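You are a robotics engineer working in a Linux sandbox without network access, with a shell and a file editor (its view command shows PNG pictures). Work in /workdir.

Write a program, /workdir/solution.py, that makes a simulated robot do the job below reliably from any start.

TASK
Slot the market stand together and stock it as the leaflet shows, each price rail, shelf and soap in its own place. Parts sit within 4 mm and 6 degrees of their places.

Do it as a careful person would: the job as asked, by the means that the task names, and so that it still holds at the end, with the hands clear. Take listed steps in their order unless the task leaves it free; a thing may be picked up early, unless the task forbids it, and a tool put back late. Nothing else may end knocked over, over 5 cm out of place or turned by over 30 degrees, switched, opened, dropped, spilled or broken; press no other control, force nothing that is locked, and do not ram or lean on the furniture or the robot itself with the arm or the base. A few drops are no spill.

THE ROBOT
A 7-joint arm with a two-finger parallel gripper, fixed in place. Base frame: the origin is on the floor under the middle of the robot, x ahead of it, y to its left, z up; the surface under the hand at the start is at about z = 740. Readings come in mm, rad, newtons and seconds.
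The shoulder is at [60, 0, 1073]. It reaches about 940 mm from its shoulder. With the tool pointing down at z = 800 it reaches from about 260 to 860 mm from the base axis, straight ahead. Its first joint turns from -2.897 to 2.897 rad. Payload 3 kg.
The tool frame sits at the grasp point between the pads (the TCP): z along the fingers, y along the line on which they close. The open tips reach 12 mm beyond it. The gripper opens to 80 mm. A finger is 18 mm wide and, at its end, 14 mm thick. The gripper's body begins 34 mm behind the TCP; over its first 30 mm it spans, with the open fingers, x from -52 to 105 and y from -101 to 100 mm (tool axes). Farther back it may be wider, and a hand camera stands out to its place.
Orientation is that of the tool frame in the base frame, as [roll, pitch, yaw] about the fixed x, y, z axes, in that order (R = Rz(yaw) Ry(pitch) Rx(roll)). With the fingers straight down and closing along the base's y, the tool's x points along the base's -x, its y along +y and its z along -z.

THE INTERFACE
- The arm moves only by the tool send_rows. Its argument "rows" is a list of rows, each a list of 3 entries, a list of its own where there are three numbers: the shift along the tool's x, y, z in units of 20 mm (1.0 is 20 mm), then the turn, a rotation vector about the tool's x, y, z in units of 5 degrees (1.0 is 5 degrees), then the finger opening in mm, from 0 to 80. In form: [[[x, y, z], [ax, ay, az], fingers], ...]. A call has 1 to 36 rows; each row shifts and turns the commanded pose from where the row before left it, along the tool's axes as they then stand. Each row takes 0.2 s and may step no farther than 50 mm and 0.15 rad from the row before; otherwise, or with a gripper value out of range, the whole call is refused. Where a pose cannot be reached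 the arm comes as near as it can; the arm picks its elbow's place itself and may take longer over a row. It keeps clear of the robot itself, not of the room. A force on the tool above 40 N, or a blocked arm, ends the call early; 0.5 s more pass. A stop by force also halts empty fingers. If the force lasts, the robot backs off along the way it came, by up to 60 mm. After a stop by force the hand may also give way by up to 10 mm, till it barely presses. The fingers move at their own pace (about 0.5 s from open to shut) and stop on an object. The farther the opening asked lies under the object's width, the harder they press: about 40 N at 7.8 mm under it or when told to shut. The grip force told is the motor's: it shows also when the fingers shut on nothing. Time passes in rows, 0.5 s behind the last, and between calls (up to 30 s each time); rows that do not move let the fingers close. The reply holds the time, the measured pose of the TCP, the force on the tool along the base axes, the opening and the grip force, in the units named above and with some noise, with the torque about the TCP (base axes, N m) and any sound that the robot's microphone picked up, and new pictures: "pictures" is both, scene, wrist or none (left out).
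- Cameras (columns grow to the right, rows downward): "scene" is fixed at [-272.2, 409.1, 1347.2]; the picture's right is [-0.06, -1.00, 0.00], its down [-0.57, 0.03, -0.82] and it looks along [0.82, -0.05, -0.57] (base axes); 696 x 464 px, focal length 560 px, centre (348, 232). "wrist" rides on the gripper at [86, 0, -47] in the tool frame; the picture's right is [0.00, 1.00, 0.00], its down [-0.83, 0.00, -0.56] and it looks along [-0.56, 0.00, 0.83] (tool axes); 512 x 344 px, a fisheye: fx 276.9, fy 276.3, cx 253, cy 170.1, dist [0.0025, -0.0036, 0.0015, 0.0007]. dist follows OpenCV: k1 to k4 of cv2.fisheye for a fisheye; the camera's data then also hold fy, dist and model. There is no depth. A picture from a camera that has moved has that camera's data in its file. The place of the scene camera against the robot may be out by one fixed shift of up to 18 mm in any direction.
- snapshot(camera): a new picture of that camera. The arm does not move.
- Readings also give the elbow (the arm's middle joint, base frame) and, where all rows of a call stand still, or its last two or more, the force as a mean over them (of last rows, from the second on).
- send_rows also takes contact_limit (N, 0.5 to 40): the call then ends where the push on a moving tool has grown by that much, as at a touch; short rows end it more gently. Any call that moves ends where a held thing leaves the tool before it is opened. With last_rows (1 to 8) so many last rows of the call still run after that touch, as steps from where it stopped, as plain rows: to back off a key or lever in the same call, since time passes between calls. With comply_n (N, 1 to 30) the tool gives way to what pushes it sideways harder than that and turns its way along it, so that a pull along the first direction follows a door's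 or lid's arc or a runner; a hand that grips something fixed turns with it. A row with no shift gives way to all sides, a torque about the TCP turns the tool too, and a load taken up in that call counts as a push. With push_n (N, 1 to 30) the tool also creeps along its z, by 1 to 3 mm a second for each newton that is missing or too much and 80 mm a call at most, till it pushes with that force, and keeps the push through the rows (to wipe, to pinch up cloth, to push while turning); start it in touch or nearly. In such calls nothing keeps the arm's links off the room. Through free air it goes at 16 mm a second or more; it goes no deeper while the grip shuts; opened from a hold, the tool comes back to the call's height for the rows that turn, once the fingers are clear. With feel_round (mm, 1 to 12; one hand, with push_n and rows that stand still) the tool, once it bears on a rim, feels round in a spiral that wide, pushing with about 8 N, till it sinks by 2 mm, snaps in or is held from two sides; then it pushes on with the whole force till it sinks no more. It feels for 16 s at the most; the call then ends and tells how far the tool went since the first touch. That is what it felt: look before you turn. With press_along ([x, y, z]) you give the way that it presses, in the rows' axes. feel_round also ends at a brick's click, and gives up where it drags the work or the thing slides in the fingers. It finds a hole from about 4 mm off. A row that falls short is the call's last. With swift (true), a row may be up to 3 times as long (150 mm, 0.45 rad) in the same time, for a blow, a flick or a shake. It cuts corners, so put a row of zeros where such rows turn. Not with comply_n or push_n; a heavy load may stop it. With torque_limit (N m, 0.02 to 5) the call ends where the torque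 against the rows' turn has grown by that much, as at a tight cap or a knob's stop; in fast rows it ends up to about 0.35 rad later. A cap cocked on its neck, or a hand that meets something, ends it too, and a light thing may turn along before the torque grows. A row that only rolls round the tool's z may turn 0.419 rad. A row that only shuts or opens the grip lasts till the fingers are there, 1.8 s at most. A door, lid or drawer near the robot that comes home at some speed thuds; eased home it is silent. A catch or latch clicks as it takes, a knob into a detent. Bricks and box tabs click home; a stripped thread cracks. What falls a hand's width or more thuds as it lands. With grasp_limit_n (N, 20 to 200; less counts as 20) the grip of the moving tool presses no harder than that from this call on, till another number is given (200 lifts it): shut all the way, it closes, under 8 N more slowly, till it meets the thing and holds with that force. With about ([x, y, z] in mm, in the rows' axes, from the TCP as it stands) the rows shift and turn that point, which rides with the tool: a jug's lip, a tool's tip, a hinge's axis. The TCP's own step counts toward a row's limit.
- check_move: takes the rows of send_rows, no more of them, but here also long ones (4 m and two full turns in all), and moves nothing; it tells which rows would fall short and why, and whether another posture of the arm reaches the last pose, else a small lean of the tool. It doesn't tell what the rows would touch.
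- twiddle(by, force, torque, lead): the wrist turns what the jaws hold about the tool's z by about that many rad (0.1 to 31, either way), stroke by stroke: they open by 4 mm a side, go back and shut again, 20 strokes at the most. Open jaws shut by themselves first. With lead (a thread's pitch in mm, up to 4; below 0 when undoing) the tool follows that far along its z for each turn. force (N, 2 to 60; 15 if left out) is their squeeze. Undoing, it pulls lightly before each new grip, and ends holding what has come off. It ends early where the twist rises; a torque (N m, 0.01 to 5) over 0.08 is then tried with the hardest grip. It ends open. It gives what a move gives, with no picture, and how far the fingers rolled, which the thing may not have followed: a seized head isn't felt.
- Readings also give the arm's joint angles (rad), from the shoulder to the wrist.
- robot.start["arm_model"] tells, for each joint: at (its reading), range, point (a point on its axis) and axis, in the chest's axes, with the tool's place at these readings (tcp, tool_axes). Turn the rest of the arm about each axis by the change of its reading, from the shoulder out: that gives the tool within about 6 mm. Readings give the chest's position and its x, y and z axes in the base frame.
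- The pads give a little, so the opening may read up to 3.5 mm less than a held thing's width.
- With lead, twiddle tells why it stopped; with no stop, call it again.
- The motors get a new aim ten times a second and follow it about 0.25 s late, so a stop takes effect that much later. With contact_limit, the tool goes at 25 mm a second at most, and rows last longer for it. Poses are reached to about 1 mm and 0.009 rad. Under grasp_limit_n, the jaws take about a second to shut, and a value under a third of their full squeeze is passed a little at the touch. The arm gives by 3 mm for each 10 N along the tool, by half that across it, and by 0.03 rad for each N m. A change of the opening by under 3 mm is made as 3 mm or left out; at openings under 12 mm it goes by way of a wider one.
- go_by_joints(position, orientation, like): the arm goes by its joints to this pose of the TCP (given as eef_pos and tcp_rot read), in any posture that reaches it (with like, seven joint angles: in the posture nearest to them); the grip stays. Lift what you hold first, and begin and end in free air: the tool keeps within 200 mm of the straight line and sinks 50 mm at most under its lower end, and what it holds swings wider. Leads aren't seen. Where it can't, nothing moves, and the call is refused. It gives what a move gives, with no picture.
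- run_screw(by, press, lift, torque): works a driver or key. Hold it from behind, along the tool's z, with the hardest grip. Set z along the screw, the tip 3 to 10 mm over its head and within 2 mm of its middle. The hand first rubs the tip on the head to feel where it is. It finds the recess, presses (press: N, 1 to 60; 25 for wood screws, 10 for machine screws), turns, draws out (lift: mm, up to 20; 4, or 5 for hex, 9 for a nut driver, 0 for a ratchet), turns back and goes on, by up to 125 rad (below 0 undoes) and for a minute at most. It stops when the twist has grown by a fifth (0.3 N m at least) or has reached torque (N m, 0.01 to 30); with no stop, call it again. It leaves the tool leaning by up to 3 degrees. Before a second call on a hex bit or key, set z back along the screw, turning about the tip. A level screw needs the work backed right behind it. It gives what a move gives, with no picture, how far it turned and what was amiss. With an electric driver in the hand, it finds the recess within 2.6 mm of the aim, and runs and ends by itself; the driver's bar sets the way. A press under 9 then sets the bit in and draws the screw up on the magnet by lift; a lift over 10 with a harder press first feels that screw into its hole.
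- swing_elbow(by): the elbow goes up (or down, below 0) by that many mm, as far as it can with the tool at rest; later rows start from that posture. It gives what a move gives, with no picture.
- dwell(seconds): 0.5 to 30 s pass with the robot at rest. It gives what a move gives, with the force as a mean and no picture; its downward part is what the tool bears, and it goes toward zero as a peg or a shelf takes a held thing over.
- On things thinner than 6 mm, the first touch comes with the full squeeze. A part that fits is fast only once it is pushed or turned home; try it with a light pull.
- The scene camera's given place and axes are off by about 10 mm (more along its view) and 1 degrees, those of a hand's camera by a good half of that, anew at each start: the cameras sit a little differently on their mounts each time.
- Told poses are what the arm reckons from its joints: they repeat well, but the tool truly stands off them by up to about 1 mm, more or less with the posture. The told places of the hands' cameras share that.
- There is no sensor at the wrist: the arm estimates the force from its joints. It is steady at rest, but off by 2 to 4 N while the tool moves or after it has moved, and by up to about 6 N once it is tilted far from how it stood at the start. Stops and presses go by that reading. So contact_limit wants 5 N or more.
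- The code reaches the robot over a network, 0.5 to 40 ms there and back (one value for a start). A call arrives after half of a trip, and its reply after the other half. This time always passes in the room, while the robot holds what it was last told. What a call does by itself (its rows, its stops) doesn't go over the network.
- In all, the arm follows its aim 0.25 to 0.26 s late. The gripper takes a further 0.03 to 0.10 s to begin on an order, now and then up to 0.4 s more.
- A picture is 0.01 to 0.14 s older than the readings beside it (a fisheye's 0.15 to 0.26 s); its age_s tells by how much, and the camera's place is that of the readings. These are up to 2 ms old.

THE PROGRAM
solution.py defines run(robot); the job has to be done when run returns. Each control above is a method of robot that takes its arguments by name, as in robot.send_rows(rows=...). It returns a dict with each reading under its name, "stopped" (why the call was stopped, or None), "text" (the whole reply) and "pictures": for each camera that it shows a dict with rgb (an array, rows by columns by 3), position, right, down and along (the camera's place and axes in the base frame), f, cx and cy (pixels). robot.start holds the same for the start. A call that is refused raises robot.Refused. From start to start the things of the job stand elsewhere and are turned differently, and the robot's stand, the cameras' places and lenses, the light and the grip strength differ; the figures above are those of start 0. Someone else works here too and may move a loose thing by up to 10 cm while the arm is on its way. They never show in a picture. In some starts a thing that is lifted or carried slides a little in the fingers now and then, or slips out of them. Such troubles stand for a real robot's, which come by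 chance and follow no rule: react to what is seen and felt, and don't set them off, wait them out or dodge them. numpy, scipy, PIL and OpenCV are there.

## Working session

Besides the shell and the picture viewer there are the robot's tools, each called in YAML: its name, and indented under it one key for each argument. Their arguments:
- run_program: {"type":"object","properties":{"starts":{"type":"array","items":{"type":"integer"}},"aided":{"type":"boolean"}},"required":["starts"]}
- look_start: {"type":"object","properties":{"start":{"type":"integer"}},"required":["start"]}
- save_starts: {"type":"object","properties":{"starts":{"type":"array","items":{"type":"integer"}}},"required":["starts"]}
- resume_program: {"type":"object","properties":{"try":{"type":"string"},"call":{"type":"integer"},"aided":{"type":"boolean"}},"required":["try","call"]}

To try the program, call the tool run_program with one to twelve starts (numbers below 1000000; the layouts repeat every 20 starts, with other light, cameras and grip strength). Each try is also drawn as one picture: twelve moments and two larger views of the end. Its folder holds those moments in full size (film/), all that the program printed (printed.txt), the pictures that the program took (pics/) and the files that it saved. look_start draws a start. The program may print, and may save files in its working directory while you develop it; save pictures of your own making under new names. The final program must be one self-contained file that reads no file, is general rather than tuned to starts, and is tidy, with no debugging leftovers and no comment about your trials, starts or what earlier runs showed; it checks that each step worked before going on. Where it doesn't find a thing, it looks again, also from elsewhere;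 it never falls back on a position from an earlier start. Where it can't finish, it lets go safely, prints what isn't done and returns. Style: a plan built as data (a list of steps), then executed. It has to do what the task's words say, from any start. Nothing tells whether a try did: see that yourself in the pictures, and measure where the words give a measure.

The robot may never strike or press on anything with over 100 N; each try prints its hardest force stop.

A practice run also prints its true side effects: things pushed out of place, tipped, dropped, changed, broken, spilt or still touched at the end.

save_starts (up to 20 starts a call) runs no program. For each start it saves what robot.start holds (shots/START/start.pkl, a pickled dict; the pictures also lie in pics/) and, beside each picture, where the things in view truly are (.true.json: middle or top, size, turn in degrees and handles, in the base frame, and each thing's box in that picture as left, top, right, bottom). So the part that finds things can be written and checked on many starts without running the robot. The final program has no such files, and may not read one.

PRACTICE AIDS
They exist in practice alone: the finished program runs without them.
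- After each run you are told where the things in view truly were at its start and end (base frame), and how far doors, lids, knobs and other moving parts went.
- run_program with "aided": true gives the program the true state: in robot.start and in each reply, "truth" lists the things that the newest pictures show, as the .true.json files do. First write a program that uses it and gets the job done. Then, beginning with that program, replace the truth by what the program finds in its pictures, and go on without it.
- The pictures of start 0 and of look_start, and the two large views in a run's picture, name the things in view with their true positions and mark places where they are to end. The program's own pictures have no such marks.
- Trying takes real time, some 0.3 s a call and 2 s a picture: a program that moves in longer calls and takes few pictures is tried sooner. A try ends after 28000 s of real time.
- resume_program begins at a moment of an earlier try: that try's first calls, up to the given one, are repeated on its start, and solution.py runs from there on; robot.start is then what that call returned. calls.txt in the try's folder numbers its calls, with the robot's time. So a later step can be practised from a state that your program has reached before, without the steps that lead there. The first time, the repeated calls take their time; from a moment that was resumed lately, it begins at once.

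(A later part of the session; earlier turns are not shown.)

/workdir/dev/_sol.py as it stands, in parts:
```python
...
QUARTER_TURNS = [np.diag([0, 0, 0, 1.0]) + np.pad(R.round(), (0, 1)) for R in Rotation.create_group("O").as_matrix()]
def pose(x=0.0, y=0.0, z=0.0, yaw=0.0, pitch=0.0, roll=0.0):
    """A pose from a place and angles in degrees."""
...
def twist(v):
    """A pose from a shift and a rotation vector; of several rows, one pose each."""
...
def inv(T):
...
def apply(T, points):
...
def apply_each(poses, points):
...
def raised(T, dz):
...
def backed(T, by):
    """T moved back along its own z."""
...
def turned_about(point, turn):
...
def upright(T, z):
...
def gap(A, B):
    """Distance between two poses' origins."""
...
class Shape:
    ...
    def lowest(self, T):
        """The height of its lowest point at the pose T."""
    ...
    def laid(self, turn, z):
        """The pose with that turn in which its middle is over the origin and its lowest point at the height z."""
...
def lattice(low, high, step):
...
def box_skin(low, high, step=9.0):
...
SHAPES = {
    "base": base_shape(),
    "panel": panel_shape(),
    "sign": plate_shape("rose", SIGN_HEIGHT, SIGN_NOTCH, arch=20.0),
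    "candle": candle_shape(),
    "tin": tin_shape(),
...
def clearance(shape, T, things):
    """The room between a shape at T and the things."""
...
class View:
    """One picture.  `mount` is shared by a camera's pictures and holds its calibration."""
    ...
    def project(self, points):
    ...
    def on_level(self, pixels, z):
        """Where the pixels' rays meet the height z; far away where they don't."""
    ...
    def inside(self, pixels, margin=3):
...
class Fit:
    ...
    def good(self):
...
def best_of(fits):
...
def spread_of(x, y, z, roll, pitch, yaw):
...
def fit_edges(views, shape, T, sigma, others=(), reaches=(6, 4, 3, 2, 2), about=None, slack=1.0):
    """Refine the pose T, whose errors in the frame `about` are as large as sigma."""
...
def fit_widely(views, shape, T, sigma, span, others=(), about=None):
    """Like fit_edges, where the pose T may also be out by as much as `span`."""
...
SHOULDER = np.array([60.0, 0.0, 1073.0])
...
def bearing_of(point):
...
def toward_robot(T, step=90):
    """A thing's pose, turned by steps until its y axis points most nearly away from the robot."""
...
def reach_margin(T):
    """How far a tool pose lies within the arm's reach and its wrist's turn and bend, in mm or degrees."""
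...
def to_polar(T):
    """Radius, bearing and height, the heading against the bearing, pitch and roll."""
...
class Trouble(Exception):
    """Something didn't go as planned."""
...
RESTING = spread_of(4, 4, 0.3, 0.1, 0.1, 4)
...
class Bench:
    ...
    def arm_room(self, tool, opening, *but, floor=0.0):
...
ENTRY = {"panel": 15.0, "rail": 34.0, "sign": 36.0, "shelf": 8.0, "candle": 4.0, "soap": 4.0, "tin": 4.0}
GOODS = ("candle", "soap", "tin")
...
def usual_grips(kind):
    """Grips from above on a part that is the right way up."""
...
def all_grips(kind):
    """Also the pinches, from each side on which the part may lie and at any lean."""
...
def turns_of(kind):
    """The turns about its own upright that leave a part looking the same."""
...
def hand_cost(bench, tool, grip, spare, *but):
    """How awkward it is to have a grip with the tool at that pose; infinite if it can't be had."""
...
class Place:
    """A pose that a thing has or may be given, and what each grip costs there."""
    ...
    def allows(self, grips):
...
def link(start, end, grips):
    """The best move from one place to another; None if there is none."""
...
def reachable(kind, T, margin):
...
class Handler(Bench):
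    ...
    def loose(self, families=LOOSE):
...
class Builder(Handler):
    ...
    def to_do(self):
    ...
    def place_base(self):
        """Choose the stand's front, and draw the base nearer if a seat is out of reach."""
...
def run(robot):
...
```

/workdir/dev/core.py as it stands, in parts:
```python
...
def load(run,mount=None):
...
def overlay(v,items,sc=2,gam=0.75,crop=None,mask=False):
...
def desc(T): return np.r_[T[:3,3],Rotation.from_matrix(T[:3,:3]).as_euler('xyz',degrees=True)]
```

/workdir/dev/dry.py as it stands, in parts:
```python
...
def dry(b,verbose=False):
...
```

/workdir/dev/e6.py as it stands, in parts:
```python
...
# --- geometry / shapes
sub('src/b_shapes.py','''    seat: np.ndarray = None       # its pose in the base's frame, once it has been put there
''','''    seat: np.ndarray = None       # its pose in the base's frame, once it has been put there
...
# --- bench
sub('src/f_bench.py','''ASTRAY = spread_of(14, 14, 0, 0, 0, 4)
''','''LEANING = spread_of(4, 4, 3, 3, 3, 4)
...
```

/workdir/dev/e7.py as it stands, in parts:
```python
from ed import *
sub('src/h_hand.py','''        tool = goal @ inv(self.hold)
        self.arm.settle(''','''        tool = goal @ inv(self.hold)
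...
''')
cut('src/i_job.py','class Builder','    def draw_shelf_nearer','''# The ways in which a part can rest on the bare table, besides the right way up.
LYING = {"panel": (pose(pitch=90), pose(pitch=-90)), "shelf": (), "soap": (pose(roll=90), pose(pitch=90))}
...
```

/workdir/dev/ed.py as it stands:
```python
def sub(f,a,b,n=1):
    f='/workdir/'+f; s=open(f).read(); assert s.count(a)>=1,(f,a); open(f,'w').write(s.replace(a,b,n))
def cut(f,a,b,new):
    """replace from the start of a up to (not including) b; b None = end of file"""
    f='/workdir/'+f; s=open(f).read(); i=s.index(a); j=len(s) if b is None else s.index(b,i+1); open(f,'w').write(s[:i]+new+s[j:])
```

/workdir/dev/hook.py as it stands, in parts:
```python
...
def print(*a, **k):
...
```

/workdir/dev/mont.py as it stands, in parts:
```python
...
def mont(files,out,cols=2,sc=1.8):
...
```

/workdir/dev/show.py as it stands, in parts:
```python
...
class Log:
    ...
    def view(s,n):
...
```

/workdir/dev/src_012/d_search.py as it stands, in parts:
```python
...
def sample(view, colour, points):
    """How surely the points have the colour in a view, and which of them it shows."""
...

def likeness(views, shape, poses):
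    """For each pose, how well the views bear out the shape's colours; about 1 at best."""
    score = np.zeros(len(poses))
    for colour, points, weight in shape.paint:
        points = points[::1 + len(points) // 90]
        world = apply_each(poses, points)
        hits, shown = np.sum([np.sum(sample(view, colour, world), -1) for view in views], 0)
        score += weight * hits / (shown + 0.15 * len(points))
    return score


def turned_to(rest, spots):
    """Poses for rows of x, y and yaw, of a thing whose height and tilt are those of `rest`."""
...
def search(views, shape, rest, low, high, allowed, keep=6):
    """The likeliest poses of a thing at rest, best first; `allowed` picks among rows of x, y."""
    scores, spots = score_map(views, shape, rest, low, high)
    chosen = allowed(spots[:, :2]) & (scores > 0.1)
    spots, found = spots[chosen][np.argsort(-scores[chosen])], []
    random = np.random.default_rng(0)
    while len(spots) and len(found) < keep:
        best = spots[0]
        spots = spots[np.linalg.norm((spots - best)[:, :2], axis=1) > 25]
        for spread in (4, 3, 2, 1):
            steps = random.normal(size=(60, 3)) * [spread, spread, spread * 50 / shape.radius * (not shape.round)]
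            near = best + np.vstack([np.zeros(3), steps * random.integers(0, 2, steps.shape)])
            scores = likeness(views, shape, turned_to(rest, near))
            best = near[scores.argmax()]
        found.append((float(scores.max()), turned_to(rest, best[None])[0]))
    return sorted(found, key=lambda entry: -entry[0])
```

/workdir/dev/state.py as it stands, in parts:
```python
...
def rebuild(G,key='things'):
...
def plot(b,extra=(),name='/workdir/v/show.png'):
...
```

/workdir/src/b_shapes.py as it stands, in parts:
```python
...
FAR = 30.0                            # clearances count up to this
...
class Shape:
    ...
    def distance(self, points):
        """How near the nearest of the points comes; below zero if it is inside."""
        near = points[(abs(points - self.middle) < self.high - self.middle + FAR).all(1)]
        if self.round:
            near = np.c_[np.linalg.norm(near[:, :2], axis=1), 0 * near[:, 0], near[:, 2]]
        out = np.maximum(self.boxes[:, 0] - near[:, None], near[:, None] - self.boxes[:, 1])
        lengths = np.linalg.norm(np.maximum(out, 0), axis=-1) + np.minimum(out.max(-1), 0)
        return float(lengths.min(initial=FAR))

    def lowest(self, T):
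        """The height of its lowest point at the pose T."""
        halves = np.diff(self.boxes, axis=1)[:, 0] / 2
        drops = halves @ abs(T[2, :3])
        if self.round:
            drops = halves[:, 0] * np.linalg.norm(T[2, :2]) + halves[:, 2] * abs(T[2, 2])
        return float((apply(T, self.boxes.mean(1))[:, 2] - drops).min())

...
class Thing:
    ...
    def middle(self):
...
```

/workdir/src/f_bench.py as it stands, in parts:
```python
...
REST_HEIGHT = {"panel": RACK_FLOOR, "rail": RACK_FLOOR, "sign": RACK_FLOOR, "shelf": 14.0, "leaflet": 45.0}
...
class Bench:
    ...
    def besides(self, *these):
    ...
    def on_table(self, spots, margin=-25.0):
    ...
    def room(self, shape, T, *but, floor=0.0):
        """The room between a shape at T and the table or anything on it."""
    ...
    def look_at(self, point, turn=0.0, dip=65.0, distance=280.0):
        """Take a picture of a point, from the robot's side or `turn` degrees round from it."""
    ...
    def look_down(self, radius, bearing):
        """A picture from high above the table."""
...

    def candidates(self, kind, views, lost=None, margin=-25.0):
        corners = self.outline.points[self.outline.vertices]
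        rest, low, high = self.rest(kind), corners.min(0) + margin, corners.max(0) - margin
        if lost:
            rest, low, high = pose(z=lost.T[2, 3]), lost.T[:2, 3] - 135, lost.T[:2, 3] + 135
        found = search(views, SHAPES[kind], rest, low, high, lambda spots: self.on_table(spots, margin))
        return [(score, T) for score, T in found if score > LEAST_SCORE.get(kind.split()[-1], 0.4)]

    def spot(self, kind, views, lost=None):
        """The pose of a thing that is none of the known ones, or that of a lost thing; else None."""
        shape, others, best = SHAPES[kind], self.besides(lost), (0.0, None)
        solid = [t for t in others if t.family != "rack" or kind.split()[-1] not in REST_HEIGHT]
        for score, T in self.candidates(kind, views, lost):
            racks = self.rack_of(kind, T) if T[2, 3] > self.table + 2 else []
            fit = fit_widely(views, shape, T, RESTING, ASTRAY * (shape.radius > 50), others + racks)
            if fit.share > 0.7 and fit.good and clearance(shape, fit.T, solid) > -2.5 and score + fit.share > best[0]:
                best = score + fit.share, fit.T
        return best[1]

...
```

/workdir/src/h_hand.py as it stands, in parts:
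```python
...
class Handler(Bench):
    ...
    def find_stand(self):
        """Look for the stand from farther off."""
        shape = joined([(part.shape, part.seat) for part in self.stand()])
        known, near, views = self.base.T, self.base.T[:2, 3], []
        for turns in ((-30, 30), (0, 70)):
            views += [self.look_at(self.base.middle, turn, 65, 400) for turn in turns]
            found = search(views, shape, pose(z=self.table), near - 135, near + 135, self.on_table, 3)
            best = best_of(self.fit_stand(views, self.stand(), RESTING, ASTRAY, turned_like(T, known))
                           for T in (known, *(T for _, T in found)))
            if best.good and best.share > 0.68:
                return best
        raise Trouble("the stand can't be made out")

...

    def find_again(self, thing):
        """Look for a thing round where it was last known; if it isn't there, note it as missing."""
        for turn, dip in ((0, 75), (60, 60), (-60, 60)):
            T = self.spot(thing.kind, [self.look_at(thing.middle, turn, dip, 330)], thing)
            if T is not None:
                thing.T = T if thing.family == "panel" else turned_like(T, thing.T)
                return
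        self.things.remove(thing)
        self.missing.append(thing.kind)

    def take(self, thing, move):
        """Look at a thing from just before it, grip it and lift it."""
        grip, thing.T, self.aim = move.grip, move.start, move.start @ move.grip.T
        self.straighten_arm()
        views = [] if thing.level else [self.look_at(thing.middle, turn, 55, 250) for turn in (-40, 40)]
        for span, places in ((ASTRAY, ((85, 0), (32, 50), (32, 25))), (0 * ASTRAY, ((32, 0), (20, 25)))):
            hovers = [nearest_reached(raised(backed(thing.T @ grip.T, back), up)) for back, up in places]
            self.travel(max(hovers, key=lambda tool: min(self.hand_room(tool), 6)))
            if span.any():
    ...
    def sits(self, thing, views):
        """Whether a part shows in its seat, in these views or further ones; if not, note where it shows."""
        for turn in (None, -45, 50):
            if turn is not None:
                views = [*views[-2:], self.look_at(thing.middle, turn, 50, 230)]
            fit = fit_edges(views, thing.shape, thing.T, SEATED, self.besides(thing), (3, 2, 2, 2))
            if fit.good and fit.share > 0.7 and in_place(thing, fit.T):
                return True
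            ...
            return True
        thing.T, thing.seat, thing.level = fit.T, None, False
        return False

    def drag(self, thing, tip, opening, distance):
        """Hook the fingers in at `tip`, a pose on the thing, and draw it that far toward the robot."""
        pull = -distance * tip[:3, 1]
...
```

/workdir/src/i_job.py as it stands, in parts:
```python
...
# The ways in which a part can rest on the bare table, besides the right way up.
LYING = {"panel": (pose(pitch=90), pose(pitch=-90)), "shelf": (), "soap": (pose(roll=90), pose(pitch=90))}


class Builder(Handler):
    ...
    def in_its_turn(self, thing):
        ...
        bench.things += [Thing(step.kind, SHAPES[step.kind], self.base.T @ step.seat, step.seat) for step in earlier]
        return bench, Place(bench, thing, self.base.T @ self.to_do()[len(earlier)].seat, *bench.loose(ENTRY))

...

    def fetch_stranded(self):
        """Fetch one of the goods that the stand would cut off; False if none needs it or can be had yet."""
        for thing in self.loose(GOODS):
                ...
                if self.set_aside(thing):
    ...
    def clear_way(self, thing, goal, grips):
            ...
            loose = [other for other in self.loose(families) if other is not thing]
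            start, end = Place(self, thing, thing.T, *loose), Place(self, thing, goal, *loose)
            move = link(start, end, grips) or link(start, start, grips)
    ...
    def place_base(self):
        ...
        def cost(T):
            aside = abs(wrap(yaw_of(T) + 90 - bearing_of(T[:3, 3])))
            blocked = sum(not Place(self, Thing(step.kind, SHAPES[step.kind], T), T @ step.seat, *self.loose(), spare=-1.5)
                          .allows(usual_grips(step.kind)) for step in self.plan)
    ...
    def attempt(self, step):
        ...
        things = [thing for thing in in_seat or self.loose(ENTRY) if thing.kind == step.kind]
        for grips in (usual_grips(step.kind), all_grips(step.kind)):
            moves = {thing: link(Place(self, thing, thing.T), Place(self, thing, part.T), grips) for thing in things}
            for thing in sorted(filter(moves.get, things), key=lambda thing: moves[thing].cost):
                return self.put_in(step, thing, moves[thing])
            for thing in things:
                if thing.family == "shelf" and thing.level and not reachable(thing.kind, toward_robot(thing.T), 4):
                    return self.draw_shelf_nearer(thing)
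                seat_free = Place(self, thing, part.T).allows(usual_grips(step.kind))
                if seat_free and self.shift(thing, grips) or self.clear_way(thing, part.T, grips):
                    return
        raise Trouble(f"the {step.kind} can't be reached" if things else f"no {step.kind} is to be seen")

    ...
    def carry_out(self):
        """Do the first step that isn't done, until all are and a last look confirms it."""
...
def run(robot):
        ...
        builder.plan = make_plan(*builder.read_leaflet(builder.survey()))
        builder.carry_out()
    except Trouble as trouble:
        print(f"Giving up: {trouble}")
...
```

```bash
cd /workdir/dev; kill -- -$(cat /tmp/bash_jobs.1000/35d7ee5720d4/pid); cat > t40.py <<'EOF'
from dry import *
G=Log('012_start40'); b=rebuild(G,'survey'); b.missing=[]
import cProfile,pstats
cProfile.run('log=dry(b)','/tmp/p'); pstats.Stats('/tmp/p').sort_stats('cumtime').print_stats(14)
th=[t for t in b.things if t.kind=='pink soap'][0]; step=b.to_do()[0]
for g in usual_grips(th.kind):
  for turn in turns_of(th.kind):
    T=b.base.T@step.seat@turn@g.T
    print([round(b.arm_room(n,g.opening,th,floor=-3),1) for n in (T,raised(T,6),backed(T,20),raised(backed(T,20),25),raised(T,40))],round(reach_margin(T)), hand_cost(b,th.T@turn@g.T,g,0,th))
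EOF
timeout 500 python t40.py | cut -c1-150
```

```text
Wed Dec 30 23:48:30 2026    /tmp/p

         4329356 function calls (4307832 primitive calls) in 36.733 seconds

   Ordered by: cumulative time
   List reduced from 299 to 14 due to restriction <14>

   ncalls  tottime  percall  cumtime  percall filename:lineno(function)
        1    0.000    0.000   36.736   36.736 {built-in method builtins.exec}
        1    0.000    0.000   36.736   36.736 <string>:1(<module>)
        1    0.000    0.000   36.736   36.736 /workdir/dev/dry.py:4(dry)
       15    0.001    0.000   36.736    2.449 /workdir/dev/_sol.py:1831(attempt)
    12700    0.638    0.000   28.428    0.002 /workdir/dev/_sol.py:434(clearance)
     5816    0.030    0.000   25.917    0.004 /workdir/dev/_sol.py:1399(<lambda>)
     5816    0.060    0.000   25.887    0.004 /workdir/dev/_sol.py:1378(hand_cost)
     4539    0.059    0.000   25.126    0.006 /workdir/dev/_sol.py:1048(arm_room)
     8888    7.670    0.001   23.570    0.003 /workdir/dev/_sol.py:159(distance)
23644/2413    0.027    0.000   23.170    0.010 {built-in method builtins.min}
       26    0.004    0.000   22.450    0.863 /workdir/dev/_sol.py:1418(link)
      768    0.003    0.000   22.445    0.029 /workdir/dev/_sol.py:1402(best_way)
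     5687    0.006    0.000   22.434    0.004 /workdir/dev/_sol.py:1404(<genexpr>)
     4539    0.051    0.000   22.197    0.005 /workdir/dev/_sol.py:1044(room)


[2.0, 2.0, 2.8, 23.4, 22.1] 122 1.7166596046813827
[-17.0, -17.0, -17.0, -17.0, -17.0] 14 1.4673921233967122
[0.7, 2.0, 2.1, 24.6, 21.1] 115 1.779730205366878
[-17.0, -17.0, -16.8, -16.9, -17.0] 14 1.4701601362705057
[-0.4, 2.0, 2.0, 24.5, 20.2] 94 1.867545969319808
[-15.2, -15.4, -11.3, -11.4, -15.3] 14 1.524702245887965
[-1.3, 2.0, 2.0, 23.2, 19.6] 72 2.0025524906834744
[-11.8, -14.1, -10.0, -8.8, -13.8] 14 2.0779872631431164
[-15.0, -15.0, -15.0, -11.0, -11.0] 32 2.1791559013787545
[-15.0, -15.0, -15.0, -11.0, -11.0] 104 1.5345891840064267
[-15.0, -15.0, -15.0, -12.8, -12.5] 28 2.1037173915996523
[-15.0, -15.0, -15.0, -12.8, -12.4] 100 1.7573027212777375
```

```bash
cd /workdir/dev; cat > e8.py <<'EOF'
from ed import *
cut('src/b_shapes.py','        near = points[(abs(points - self.middle)','    def lowest','''        near = np.ascontiguousarray(points.T)
        near = near[:, (abs(near - self.middle[:, None]) < (self.high - self.middle + FAR)[:, None]).all(0)]
        if self.round:
            near = np.array([np.hypot(*near[:2]), 0 * near[0], near[2]])
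        low, high = self.boxes.transpose(1, 2, 0)[..., None]
        out = np.array([np.maximum(a - p, p - b) for p, a, b in zip(near, low, high)])
        deepest = out.max(0).min(initial=FAR)
        return float(deepest if deepest <= 0 else np.sqrt((np.maximum(out, 0) ** 2).sum(0).min(initial=FAR ** 2)))

''')
sub('src/i_job.py',"self.base.T @ self.to_do()[len(earlier)].seat, *bench.loose(ENTRY))","seat, *bench.loose(ENTRY), spare=SEAT_SPARE)")
sub('src/i_job.py',"        return bench, Place(bench","        seat = self.base.T @ self.to_do()[len(earlier)].seat\n        return bench, Place(bench")
sub('src/i_job.py',"Place(self, thing, goal, *loose)","Place(self, thing, goal, *loose, spare=SEAT_SPARE)")
sub('src/i_job.py',"*self.loose(), spare=-1.5)","*self.loose(), spare=SEAT_SPARE)")
sub('src/i_job.py','''        for grips in (usual_grips(step.kind), all_grips(step.kind)):
            moves = {thing: link(Place(self, thing, thing.T), Place(self, thing, part.T), grips) for thing in things}
''','''        seats = {thing: Place(self, thing, part.T, spare=SEAT_SPARE) for thing in things}
        for grips in (usual_grips(step.kind), all_grips(step.kind)):
            moves = {thing: link(Place(self, thing, thing.T), seats[thing], grips) for thing in things}
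''')
sub('src/i_job.py','Place(self, thing, part.T).allows(','seats[thing].allows(')
sub('src/i_job.py','''pose(pitch=90))}
''','''pose(pitch=90))}
SEAT_SPARE = -1.3                     # at a seat, whose surroundings are well known, the hand needs less room
''')
EOF
python e8.py; timeout 550 python dry.py 012_start40 012_start41 012_start25 012_start38
```

```text
012_start40 16s left 0 ASIDE candle(15,L30,r862)[ 495.  300.  741.    0.    0. -105.] | ASIDE sign(4,L0,r676)[843. 274. 761.   0.   0.  29.]
012_start41 8s left 7 ASIDE sign(3,L0,r614)[767. 316. 762.   0.   0.  51.] | FAIL the candle can't be reached
012_start25 11s left 0 ASIDE sign(3,L0,r617)[840. 165. 740.   0.   0.  60.]
012_start38 14s left 0 ASIDE pink soap(3,L15,r551)[540.  90. 740.   0.   0. -20.] | DRAG base 32 | ASIDE sign(5,L20,r728)[ 813. -420.  760.    0.    0.  -28.] | DRAG soap shelf 36
```

```bash
cd /workdir/dev; cat > t41.py <<'EOF'
from dry import *
G=Log('012_start41'); b=rebuild(G,'survey'); b.missing=[]
b.place_base(); plot(b)
for th in b.loose(GOODS):
    if th.kind!='candle': continue
    print(desc(th.T), np.linalg.norm(th.T[:2,3]-SHOULDER[:2]))
    best=[]
    for g in all_grips('candle'):
        for turn in turns_of('candle'):
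            T=th.T@turn@g.T
            if T[2,2]<-.57: best.append((min(reach_margin(n) for n in (T,raised(T,35),backed(T,32))),reach_margin(T),b.arm_room(T,g.opening,th,floor=-3),*to_polar(T)))
    print(np.array(sorted(best)[::-1][:12]))
EOF
python t41.py
```

```text
[519.57 198.45 741.58   0.01  -0.04  -1.09] 500.58934868858825
[[154.5  154.5   -1.29 500.57  23.36 773.58  50.52  44.98  -0.04]
 [154.5  154.5   -1.29 500.57  23.36 773.58  50.52  44.98  -0.04]
 [154.5  154.5   -1.29 500.57  23.36 773.58  50.52  44.98  -0.04]
 [154.5  154.5   -1.29 500.57  23.36 773.58  50.52  44.98  -0.04]
 [153.86 153.86  -2.7  500.58  23.36 759.58  50.52  44.98  -0.04]
 [153.86 153.86  -2.7  500.58  23.36 759.58  50.52  44.98  -0.04]
 [153.86 153.86  -2.7  500.58  23.36 759.58  50.52  44.98  -0.04]
 [153.86 153.86  -2.7  500.58  23.36 759.58  50.52  44.98  -0.04]
 [150.02 151.96  -4.57 500.58  23.36 759.58  65.52  44.99  -0.05]
 [150.02 151.96  -4.57 500.58  23.36 759.58  65.52  44.99  -0.05]
 [150.02 151.96  -4.57 500.58  23.36 759.58  65.52  44.99  -0.05]
 [150.02 151.96  -4.57 500.58  23.36 759.58  65.52  44.99  -0.05]]
[928.4  298.31 742.13   0.     0.     0.  ] 918.2104170249488
[[-26.46 -26.46 -39.19 918.21  18.96 774.13 176.04  45.    -0.  ]
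 [-26.46 -26.46 -39.19 918.21  18.96 774.13 176.04  45.    -0.  ]
 [-26.46 -26.46 -39.19 918.21  18.96 774.13 176.04  45.    -0.  ]
 [-26.46 -26.46 -39.19 918.21  18.96 774.13 176.04  45.    -0.  ]
 [-26.46 -26.46 -39.19 918.21  18.96 774.13  -3.96 -45.     0.  ]
 [-26.46 -26.46 -39.19 918.21  18.96 774.13  -3.96 -45.     0.  ]
 [-26.46 -26.46 -39.19 918.21  18.96 774.13  -3.96 -45.     0.  ]
 [-26.46 -26.46 -39.19 918.21  18.96 774.13  -3.96 -45.     0.  ]
 [-27.03 -27.03 -37.46 918.21  18.96 774.13 191.04  45.    -0.  ]
 [-27.03 -27.03 -37.46 918.21  18.96 774.13 191.04  45.    -0.  ]
 [-27.03 -27.03 -37.46 918.21  18.96 774.13  11.04 -45.     0.  ]
 [-27.03 -27.03 -37.46 918.21  18.96 774.13  11.04 -45.     0.  ]]
```

View /workdir/v/show.png

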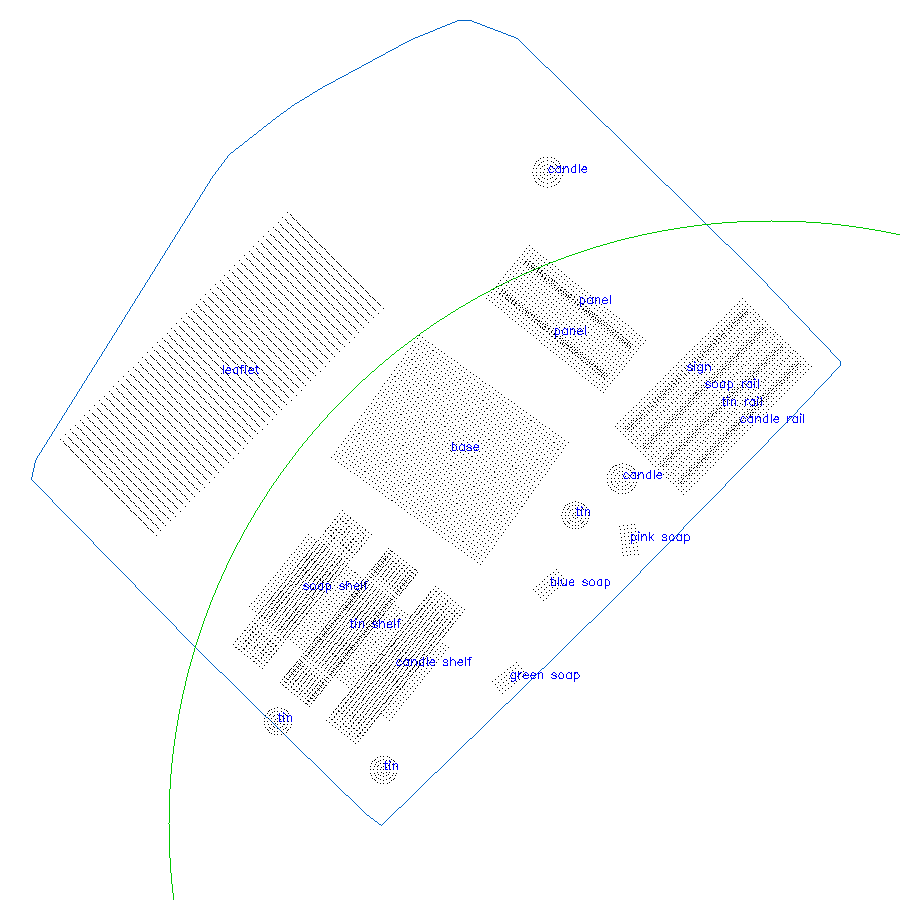

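```bash
cd /workdir; ls shots shots/1 shots/1/pics; python - <<'EOF'
import json,glob,numpy as np
for s in range(20):
    seen={}
    for f in glob.glob(f'/workdir/shots/{s}/pics/*.true.json'):
        d=json.load(open(f)); d=d if isinstance(d,list) else d.get('things',d)
        for t in d: seen[t['name'],tuple(t.get('middle',t.get('top')))]=t
    if s==1: print([k for k in seen])
    print(s,[(k[0],np.round(k[1]).tolist(),round(np.hypot(k[1][0]-60,k[1][1]))) for k in seen if 'candle' in k[0] and 'rail' not in k[0] and 'shelf' not in k[0]])
EOF
```

```text
shots:
0
1
10
11
12
13
14
15
16
17
18
19
2
3
4
5
6
7
8
9

shots/1:
pics
start.pkl

shots/1/pics:
000_scene.json
000_scene.png
000_scene.true.json
000_wrist.json
000_wrist.png
000_wrist.true.jsonTraceback (most recent call last):
  File "<stdin>", line 6, in <module>
TypeError: 'NoneType' object is not iterable
```

```bash
cd /workdir; python - <<'EOF'
import json,glob,numpy as np
d=json.load(open('/workdir/shots/1/pics/000_scene.true.json')); d=d if isinstance(d,list) else d.get('things',d)
for t in d: print(json.dumps(t)[:170])
EOF
```

```text
{"name": "stand base", "centre": [557.0, 427.0, 750.0], "size": [244.0, 200.0, 20.0], "yaw": -126.0, "tilt": 0, "foot_top_z": [740.0, 760.0], "box": [289, 177, 446, 276]}
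{"name": "stepped side panel", "centre": [711.0, 289.0, 839.0], "size": [6.0, 180.0, 191.0], "yaw": -39.0, "tilt": 0, "foot_top_z": [744.0, 935.0], "box": [393, 174, 490,
{"name": "stepped side panel", "centre": [751.0, 256.0, 839.0], "size": [6.0, 180.0, 191.0], "yaw": -39.0, "tilt": 0, "foot_top_z": [744.0, 935.0], "box": [413, 188, 516,
{"name": "price rail", "centre": [616.0, 65.0, 761.0], "size": [224.0, 6.0, 34.0], "yaw": -45.0, "tilt": 0, "foot_top_z": [744.0, 778.0], "box": [309, 307, 391, 436]}
{"name": "price rail", "centre": [640.0, 88.0, 761.0], "size": [224.0, 6.0, 34.0], "yaw": -45.0, "tilt": 0, "foot_top_z": [744.0, 778.0], "box": [328, 300, 413, 424]}
{"name": "price rail", "centre": [593.0, 41.0, 761.0], "size": [224.0, 6.0, 34.0], "yaw": -45.0, "tilt": 0, "foot_top_z": [744.0, 778.0], "box": [290, 314, 368, 447]}
{"name": "arched sign", "centre": [663.0, 111.0, 784.0], "size": [224.0, 6.0, 80.0], "yaw": -45.0, "tilt": 0, "foot_top_z": [744.0, 824.0], "box": [346, 279, 436, 413]}
{"name": "tin shelf", "centre": [321.0, 562.0, 758.0], "size": [230.0, 50.0, 9.0], "yaw": -39.0, "tilt": 0, "foot_top_z": [754.0, 763.0], "box": [250, 143, 318, 195]}
{"name": "soap shelf", "centre": [371.0, 624.0, 758.0], "size": [230.0, 50.0, 9.0], "yaw": -39.0, "tilt": 0, "foot_top_z": [754.0, 763.0], "box": [279, 135, 348, 184]}
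{"name": "candle shelf", "centre": [271.0, 500.0, 758.0], "size": [230.0, 50.0, 9.0], "yaw": -39.0, "tilt": 0, "foot_top_z": [754.0, 763.0], "box": [220, 152, 286, 207]}
{"name": "balm tin", "centre": [131.0, 515.0, 751.0], "size": [36.0, 36.0, 22.0], "yaw": -102.0, "tilt": 0, "foot_top_z": [740.0, 762.0], "box": [191, 160, 208, 175]}
{"name": "guest soap", "centre": [253.0, 348.0, 763.0], "size": [40.0, 20.0, 46.0], "yaw": -53.0, "tilt": 0, "foot_top_z": [740.0, 786.0], "box": [203, 196, 219, 227]}
{"name": "balm tin", "centre": [468.0, 258.0, 751.0], "size": [36.0, 36.0, 22.0], "yaw": -133.0, "tilt": 0, "foot_top_z": [740.0, 762.0], "box": [285, 254, 306, 276]}
{"name": "guest soap", "centre": [437.0, 189.0, 763.0], "size": [40.0, 20.0, 46.0], "yaw": -174.0, "tilt": 0, "foot_top_z": [740.0, 786.0], "box": [249, 267, 277, 297]}
{"name": "balm tin", "centre": [195.0, 658.0, 751.0], "size": [36.0, 36.0, 22.0], "yaw": -34.0, "tilt": 0, "foot_top_z": [740.0, 762.0], "box": [243, 137, 258, 151]}
{"name": "guest soap", "centre": [377.0, 294.0, 763.0], "size": [40.0, 20.0, 46.0], "yaw": -49.0, "tilt": 0, "foot_top_z": [740.0, 786.0], "box": [248, 222, 266, 255]}
```

look_start:
  start: 41

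```text
time_s: 0.0
eef_pos: [252.2, 311.2, 1017.6]
tcp_rot: [3.14, 0.002, -3.142]
force: [0.0, 0.0, 0.0]
torque: [0.0, 0.0, 0.0]
opening: 80.0
finger_force: 0.1
joint angles: [1.005, -0.499, 0.012, 2.716, 0.007, 0.922, 1.012]
elbow: [16.9, -66.1, 1389.9]
chest position: [-0.2, -0.0, 1072.9]
chest axes: [[1.0, 0.0, 0.0], [0.0, 1.0, 0.0], [0.0, 0.0, 1.0]]
pictures: runs/013_start41/pics/000_scene.png, runs/013_start41/pics/000_wrist.png
```

```bash
cd /workdir/dev; python - <<'EOF'
from show import *
G=Log('012_start41')
c=np.array([928.4,298.3,764.]); c2=np.array([519.6,198.4,764])
ims=[]
im=cv2.imread('/workdir/runs/013_start41/pics/000_scene.png'); ims.append(cv2.resize(im,None,fx=1.5,fy=1.5))
cv2.imwrite('/workdir/v/a.png',ims[0])
out=[]
for n in range(len(G.L['views'])):
    if G.L['views'][n][0].get('model')!='fisheye': continue
    shot,tool,op,_=G.L['views'][n]; v=View(shot,G.mount,tool,op); u=v.project(c[None])[0]
    if v.inside(u,30): out.append((np.linalg.norm(v.T[:3,3]-c),n,u))
crops=[]
for d,n,u in sorted(out,key=lambda e:e[0])[:6]:
    x,y=u.astype(int); crops.append(cv2.resize(G.view(n).rgb[y-30:y+30,x-30:x+30,::-1],(300,300),interpolation=cv2.INTER_CUBIC))
cv2.imwrite('/workdir/v/show.png',np.vstack([ims[0],cv2.resize(np.hstack(crops),(ims[0].shape[1],ims[0].shape[1]//len(crops)))]))
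EOF
```

```text
(no output)
```

View /workdir/v/show.png

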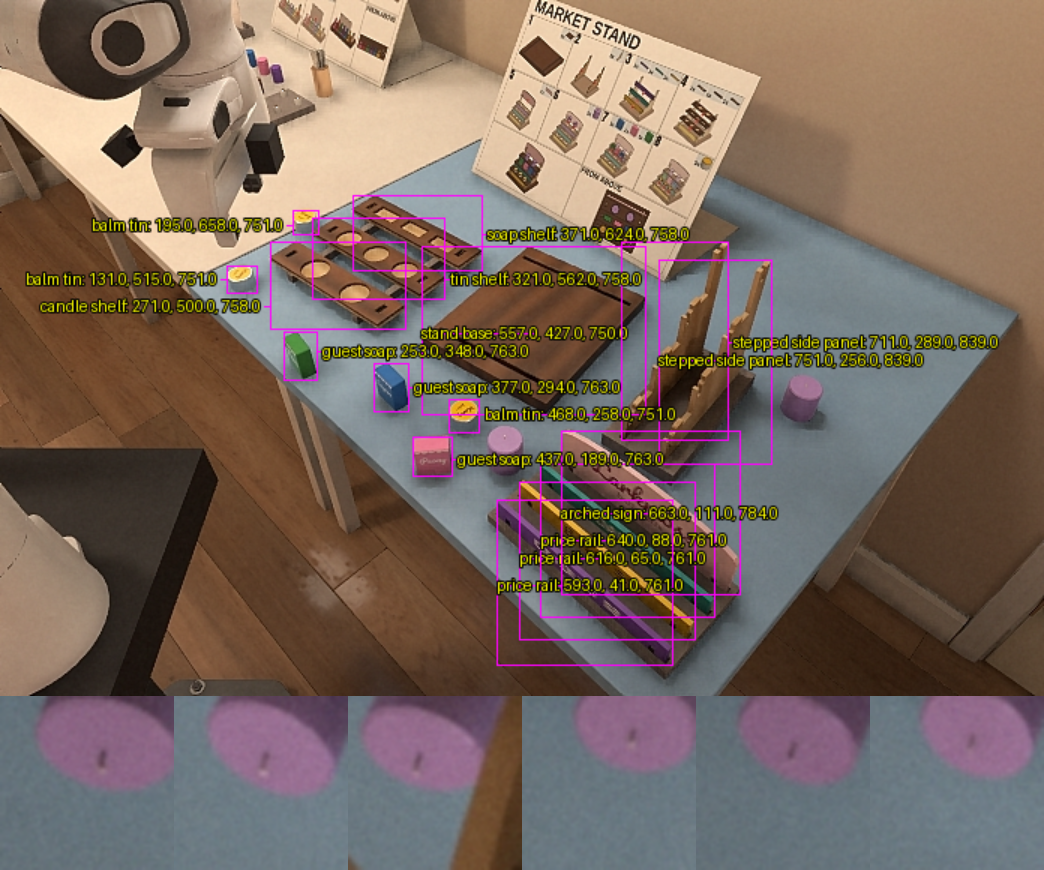

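```bash
cd /workdir/dev; grep -n "candle" ../runs/012_start41/trace.txt | grep -v "shelf\|rail" | cut -c1-170 | head -40; python - <<'EOF'
from show import *
G=Log('012_start41')
for key in ('survey','things'): print([desc(T) for k,T,*_ in G.L[key] if k=='candle'])
c=np.array([928.4,298.3,764.]); out=[]
for n in range(len(G.L['views'])):
    if G.L['views'][n][0].get('model')!='fisheye': continue
    shot,tool,op,_=G.L['views'][n]; v=View(shot,G.mount,tool,op); u=v.project(c[None])[0]
    if v.inside(u,30): out.append((np.linalg.norm(v.T[:3,3]-c),n,u))
print([(round(d),n) for d,n,u in sorted(out,key=lambda e:e[0])[:10]])
vs=[G.view(n) for d,n,u in sorted(out,key=lambda e:e[0])[:6]]
f=fit_widely(vs,SHAPES['candle'],pose(928,298,742),RESTING*[5,5,1,1,1,1],spread_of(40,40,0,0,0,0)); print(desc(f.T),f.share,f.count)
mont([overlay(v,[(SHAPES['candle'],pose(928,298,742),[])],sc=1) for v in (vs[0],vs[3],G.view(1),G.view(2))],'/workdir/v/show.png',2,1)
EOF
```

```text
8:[38 90s]  -> read_leaflet [[tin,soap,candle],[green,pink,blue]]
188:[443 624s] attempt candle
189:[443 624s]  take candle grip[  0.   0.  38.   0. -22.  90.] [519.6 198.4 741.6  -0.   -0.   28.9]
190:[448 631s]   fit#76 candle  [v78] share 0.90 n 95 moved [-1.3 -0.2  0.2  0.  -0.   0.3]
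191:[453 635s]   fit#77 candle  [v78,v79] share 0.77 n 163 moved [-0.1 -0.   0.1  0.  -0.1  0.8]
194:[462 646s]  insert candle
195:[467 657s]   fit#78 candle HELD [v80,v81] share 0.70 n 92 moved [-0.6  0.2  0.9  0.   0.2 -0. ]
197:[471 660s]   fit#80 candle HELD [v82,v83] share 0.65 n 80 moved [ 0.5  0.1 -0.2 -0.   0.7  0. ]
204:[485 680s]  sits candle [v84]
206:[485 680s] attempt candle
207:[485 680s]  make_way candle [ 562.7  370.5  882.5    0.     0.  -127.1]
208:[485 680s] PRINT candle: the candle can't be reached
210:[486 682s] attempt candle
211:[486 682s]  make_way candle [ 562.7  370.5  882.5    0.     0.  -127.1]
212:[486 682s] PRINT candle: the candle can't be reached
214:[487 684s] attempt candle
215:[487 684s]  make_way candle [ 562.7  370.5  882.5    0.     0.  -127.1]
216:[487 684s] PRINT candle: the candle can't be reached
218:[488 686s] attempt candle
219:[488 686s]  make_way candle [ 562.7  370.5  882.5    0.     0.  -127.1]
220:[488 686s] PRINT candle: the candle can't be reached
222:[489 687s] attempt candle
223:[489 687s]  make_way candle [ 562.7  370.5  882.5    0.     0.  -127.1]
224:[489 687s] PRINT candle: the candle can't be reached
226:[490 689s] attempt candle
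227:[490 689s]  make_way candle [ 562.7  370.5  882.5    0.     0.  -127.1]
228:[490 689s] PRINT candle: the candle can't be reached
230:[491 690s] attempt candle
231:[491 690s]  make_way candle [ 562.7  370.5  882.5    0.     0.  -127.1]
232:[491 690s] PRINT candle: the candle can't be reached
234:[492 692s] PRINT Giving up: the candle can't be put in place
[array([519.57, 198.45, 741.58,   0.01,  -0.04,  -1.09]), array([928.4 , 298.31, 742.13,   0.  ,   0.  ,   0.  ])]
[array([ 613.41,  437.5 ,  882.5 ,    0.  ,    0.  , -127.11]), array([928.4 , 298.31, 742.13,   0.  ,   0.  ,   0.  ])]
[(278, 19), (297, 72), (302, 12), (310, 18), (313, 27), (328, 71), (331, 11), (426, 75), (457, 73), (462, 15)]
[877.77 278.31 742.07  -0.03  -0.09   0.49] 0.9034267912772586 580
```

View /workdir/v/show.png

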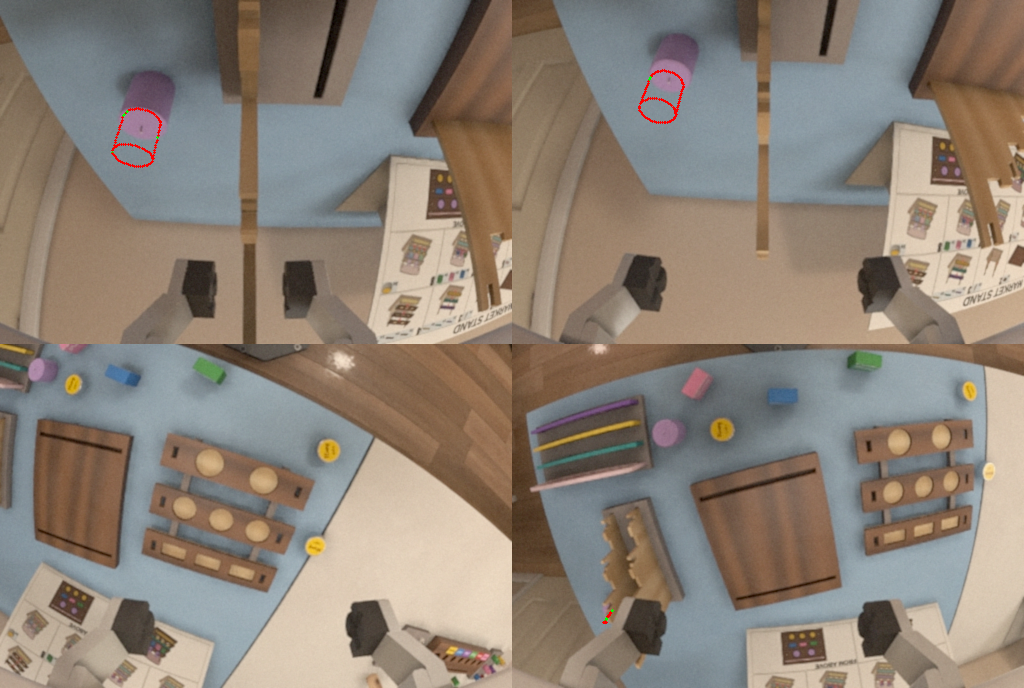

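```bash
cd /workdir/dev; cat > e9.py <<'EOF'
from ed import *
sub('src/d_search.py','def likeness(views, shape, poses):\n    """For each pose, how well the views bear out the shape\'s colours;','def likeness(views, paint, poses):\n    """For each pose, how well the views bear out a shape\'s paint;')
sub('src/d_search.py','''    score = np.zeros(len(poses))
    for colour, points, weight in shape.paint:''','''    score = np.zeros(len(poses))
    for colour, points, weight in paint:''')
sub('src/d_search.py','likeness(views, shape, turned_to(rest, near))','likeness(views, shape.paint, turned_to(rest, near))')
s=open('/workdir/src/d_search.py').read().rstrip('\n')+'''


def unexplained(view, things):
    """The view, with the colours of known things faded where these show."""
    view = copy.copy(view)
    view.classes = dict(view.classes)
    for thing in things:
        mask = np.zeros(view.rgb.shape[:2], np.float32)
        for low, high in thing.shape.boxes:
            pixels = view.project(apply(thing.T, box_skin(low - 2, high + 2, 40)))
            cv2.fillConvexPoly(mask, cv2.convexHull(pixels.astype(np.int32)), 0.65)
        for colour in view.classes if thing.kind == "leaflet" else {colour for colour, *_ in thing.shape.paint}:
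            view.classes[colour] = view.classes[colour] * (1 - mask)
    return view


def colour_cloud(views, colours, floor, random):
    """Points above the floor that have one of the colours in every view that shows them."""
    clouds, scores = [], []
    for view, colour in itertools.product(views, colours):
        pixels = np.argwhere(view.classes[colour] * view.free > 0.5)[:, ::-1]
        pixels = random.permutation(np.repeat(pixels, 8, 0))[:6000]
        clouds.append(view.on_level(pixels, floor + random.exponential(45, (len(pixels), 1))))
        hits, shown = np.sum([sample(other, colour, clouds[-1]) for other in views], 0)
        scores.append(hits / (shown + 0.5))
    return np.vstack(clouds)[np.concatenate(scores) > 0.42]


def search_freely(views, shape, floor, allowed, keep=6):
    """The likeliest poses of a thing that may lie anyhow, best first."""
    random, centre, paint = np.random.default_rng(0), pose(*shape.middle), shape.paint
    if shape.colour and not shape.variants:
        paint = [(shape.colour, shape.edges[:, 0] - 1.2 * shape.edges[:, 2:4].sum(1), 1.0)]
    cloud = colour_cloud(views, [colour for colour, _, weight in paint if weight > 0], floor, random)
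    cloud = cloud[allowed(cloud[:, :2])]
    if not len(cloud):
        return []
    corners = lattice(shape.low, shape.high, 999)

    def score(frames):
        sunk = floor - apply_each(frames @ inv(centre), corners)[..., 2].min(1)
        return likeness(views, paint, frames @ inv(centre)) - 0.02 * (sunk - 3).clip(min=0)

    frames = twist(np.c_[random.choice(cloud, 6000), np.zeros((6000, 2)), random.uniform(-np.pi, np.pi, 6000)])
    frames = frames @ random.choice(QUARTER_TURNS, 6000)
    scores = score(frames)
    for count, spread in ((400, 14), (200, 10), (120, 7), (80, 5), (60, 3), (60, 2)):
        frames, scores = (each[np.argsort(-scores)[:count]] for each in (frames, scores))
        for _ in range(20):
            steps = random.normal(size=(count, 6)) * (random.random((count, 6)) < 0.5) * spread
            tried = frames @ twist(steps / np.r_[1, 1, 1, np.linalg.norm(shape.high - shape.low) / 2 * np.ones(3)])
            new = score(tried)
            frames[new > scores], scores = tried[new > scores], np.maximum(new, scores)
    found = []
    for frame in frames[np.argsort(-scores)]:
        if all(gap(frame, other) > 15 or abs(frame[:3, :3].T @ other[:3, :3]).max(1).min() < 0.97 for other in found):
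            found.append(frame)
    return [frame @ inv(centre) for frame in found[:keep]]


def flips(shape, T):
    """The pose T, and the other ways round in which the shape fills about the same room."""
    size, found = shape.high - shape.low, {}
    for turn in QUARTER_TURNS:
        if abs(abs(turn[:3, :3] @ size) - size).max() < 8:
            key = (*turn[:3, 2], *abs(turn[:3, 0]) * (not shape.round), *turn[:3, 1] * (size[0] < 10))
            found.setdefault(key, T @ turned_about(shape.middle, turn))
    return list(found.values())


def squared(shape, T, z):
    """The pose near T in which the shape rests squarely at the height z."""
    middle = apply(T, shape.middle)
    if shape.round:
        T = T @ pose(yaw=np.degrees(np.arctan2(T[2, 1], T[2, 0])))
    turn = max(QUARTER_TURNS, key=lambda turn: (T @ turn)[2, 2])
    return pose(*middle[:2]) @ shape.laid(upright(T @ turn, 0) @ inv(turn), z)


'''
open('/workdir/src/d_search.py','w').write(s)
# bench: spot without `lost`
cut('src/f_bench.py','    def candidates(','        found = search(','''    def candidates(self, kind, views, margin=-25.0):
        corners = self.outline.points[self.outline.vertices]
        rest, low, high = self.rest(kind), corners.min(0) + margin, corners.max(0) - margin
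''')
cut('src/f_bench.py','    def spot(','        solid = ','''    def spot(self, kind, views):
        """The pose of a thing that is none of the known ones; else None."""
        shape, others, best = SHAPES[kind], self.besides(), (0.0, None)
''')
sub('src/f_bench.py','self.candidates(kind, views, lost)','self.candidates(kind, views)')
cut('src/h_hand.py','    def find_again(','    def take(','''    def fit_freely(self, thing, views, starts):
        """The best fit of a thing near one of the poses, either way round; None if none is good."""
        shape, others = thing.shape, self.besides(thing)
        sigma = spread_of(5, 5, 5, *[300 / shape.radius] * 3)
        fits = [fit_edges(views, shape, T, sigma, others) for start in starts for T in flips(shape, start)]
        fits = [fit_widely(views, shape, fit.T, sigma, 2 * sigma, others)
                for fit in sorted(fits, key=lambda fit: -fit.merit)[:3]]
        solid = [other for other in others if other.family != "rack"]
        fits = [fit for fit in fits if fit.good and clearance(shape, fit.T, solid) > -3.5
                and shape.lowest(fit.T) > self.table - 6]
        return best_of(fits) if fits else None

    def find_again(self, thing):
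        """Look for a thing that may lie anyhow, round where it was last known and then all over the table."""
        shape, others, bearing = thing.shape, self.besides(thing), bearing_of(self.base.middle)
        near = np.r_[thing.middle[:2], self.table + 20]
        for looks in ((self.look_at(near, turn, 65, 400) for turn in (-50, 0, 50)),
                      (self.look_down(radius, bearing + turn) for turn in (35, 5, -25) for radius in (400, 720))):
            views = list(looks)
            starts = search_freely([unexplained(view, others) for view in views], shape, self.table,
                                   lambda spots: self.on_table(spots, -60))
            if starts:
                fit = self.fit_freely(thing, views, starts)
                thing.T = fit.T if fit else starts[0]
                views = [self.look_at(thing.middle, turn, 58, 170 + shape.radius) for turn in (65, 0, -65)]
                fit = self.fit_freely(thing, views, [thing.T])
                if fit and fit.share > 0.65:
                    return self.note_pose(thing, views, fit)
        raise Trouble(f"the {thing.kind} is nowhere to be seen")

    def note_pose(self, thing, views, fit):
        """Note a thing's pose: squarely at rest if the views bear that out, else as fitted."""
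        heights = {0.0, 20.0, REST_HEIGHT.get(thing.family, 0.0) * (fit.T[2, 2] > 0.9)}
        square = best_of(fit_edges(views, thing.shape, squared(thing.shape, fit.T, self.table + height), RESTING,
                                   self.besides(thing)) for height in heights)
        thing.level = square.merit > fit.merit - 0.15 * abs(fit.merit) - 5
        thing.T = square.T if thing.level else fit.T

''')
sub('src/h_hand.py','''        thing.T, thing.seat, thing.level = fit.T, None, False
''','''        thing.T, thing.seat, thing.level = fit.T, None, False
        if not fit.good or fit.share < 0.7:
            with suppress(Trouble):
                self.find_again(thing)
''')
sub('src/i_job.py','''        raise Trouble(f"the {step.kind} can't be reached" if things''','''        for thing in things:
            self.find_again(thing)
        raise Trouble(f"the {step.kind} can't be reached" if things''')
sub('src/i_job.py','''    def fetch_stranded(self):
''','''    def look_at_far_goods(self):
        """Measure more closely the goods that the survey saw only from afar."""
        for thing in self.loose(GOODS):
            if not reachable(thing.kind, toward_robot(thing.T, 1), 20):
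                with suppress(Trouble):
                    self.find_again(thing)

    def fetch_stranded(self):
''')
sub('src/i_job.py','''        builder.carry_out()
''','''        builder.look_at_far_goods()
        builder.carry_out()
''')
EOF
python e9.py; grep -n "find_again" ../runs/012_start33/trace.txt ../runs/012_start34/trace.txt ../runs/011_start2[38]/trace.txt ../runs/010_start5/trace.txt | cut -c1-120
python - <<'EOF'
import pickle,glob
for r in ('012_start33','012_start34','011_start23','011_start28','010_start5'):
    L=pickle.load(open(f'/workdir/runs/{r}/log.pkl','rb')); print(r,[(i,v[3]) for i,v in enumerate(L['views'])][-14:])
EOF
```

```text
../runs/012_start33/trace.txt:126:[290 412s]  find_again tin shelf
../runs/012_start33/trace.txt:136:[307 440s]   find_again tin shelf
../runs/012_start33/trace.txt:143:[316 454s]   find_again tin shelf
../runs/012_start33/trace.txt:150:[325 467s]   find_again tin shelf
../runs/012_start33/trace.txt:157:[334 481s]   find_again tin shelf
../runs/012_start33/trace.txt:164:[343 495s]   find_again tin shelf
../runs/012_start33/trace.txt:171:[352 508s]   find_again tin shelf
../runs/012_start34/trace.txt:107:[255 360s]  find_again candle rail
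../runs/012_start34/trace.txt:118:[268 381s]   find_again candle rail
../runs/012_start34/trace.txt:131:[282 406s]   find_again candle rail
../runs/012_start34/trace.txt:144:[296 430s]   find_again candle rail
../runs/012_start34/trace.txt:156:[310 455s]   find_again candle rail
../runs/012_start34/trace.txt:169:[324 480s]   find_again candle rail
../runs/011_start23/trace.txt:148:[333 454s]  find_again soap shelf
../runs/011_start23/trace.txt:162:[351 484s]    find_again soap shelf
../runs/011_start23/trace.txt:178:[383 545s]    find_again soap shelf
../runs/011_start23/trace.txt:199:[415 607s]    find_again soap shelf
../runs/011_start23/trace.txt:219:[446 666s]    find_again soap shelf
../runs/011_start23/trace.txt:239:[477 726s]    find_again soap shelf
../runs/011_start23/trace.txt:251:[499 766s]    find_again soap shelf
../runs/011_start23/trace.txt:271:[531 826s]    find_again soap shelf
../runs/011_start23/trace.txt:291:[562 886s]    find_again soap shelf
../runs/011_start23/trace.txt:309:[593 944s]    find_again soap shelf
../runs/011_start23/trace.txt:329:[625 1006s]    find_again soap shelf
../runs/011_start23/trace.txt:348:[657 1068s]    find_again soap shelf
../runs/011_start23/trace.txt:368:[688 1127s]    find_again soap shelf
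../runs/011_start28/trace.txt:117:[273 380s]  find_again soap rail
../runs/011_start28/trace.txt:191:[424 576s]  find_again soap shelf
../runs/010_start5/trace.txt:288:[621 802s]  find_again sign
../runs/010_start5/trace.txt:323:[644 854s]   find_again sign
../runs/010_start5/trace.txt:360:[668 906s]   find_again sign
../runs/010_start5/trace.txt:397:[692 959s]   find_again sign
../runs/010_start5/trace.txt:434:[716 1012s]   find_again sign
../runs/010_start5/trace.txt:471:[740 1066s]   find_again sign
../runs/010_start5/trace.txt:508:[764 1118s]   find_again sign
012_start33 [(51, 299), (52, 302), (53, 307), (54, 310), (55, 316), (56, 319), (57, 325), (58, 328), (59, 334), (60, 337), (61, 343), (62, 346), (63, 352), (64, 355)]
012_start34 [(143, 838), (144, 843), (145, 848), (146, 860), (147, 861), (148, 864), (149, 865), (150, 879), (151, 882), (152, 885), (153, 888), (154, 891), (155, 894), (156, 897)]
011_start23 [(114, 631), (115, 634), (116, 651), (117, 654), (118, 657), (119, 660), (120, 663), (121, 666), (122, 682), (123, 685), (124, 688), (125, 691), (126, 694), (127, 697)]
011_start28 [(62, 344), (63, 358), (64, 363), (65, 368), (66, 380), (67, 381), (68, 384), (69, 385), (70, 399), (71, 404), (72, 409), (73, 427), (74, 430), (75, 433)]
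010_start5 [(136, 729), (137, 732), (138, 735), (139, 740), (140, 743), (141, 746), (142, 749), (143, 753), (144, 756), (145, 759), (146, 764), (147, 767), (148, 770), (149, 773)]
```

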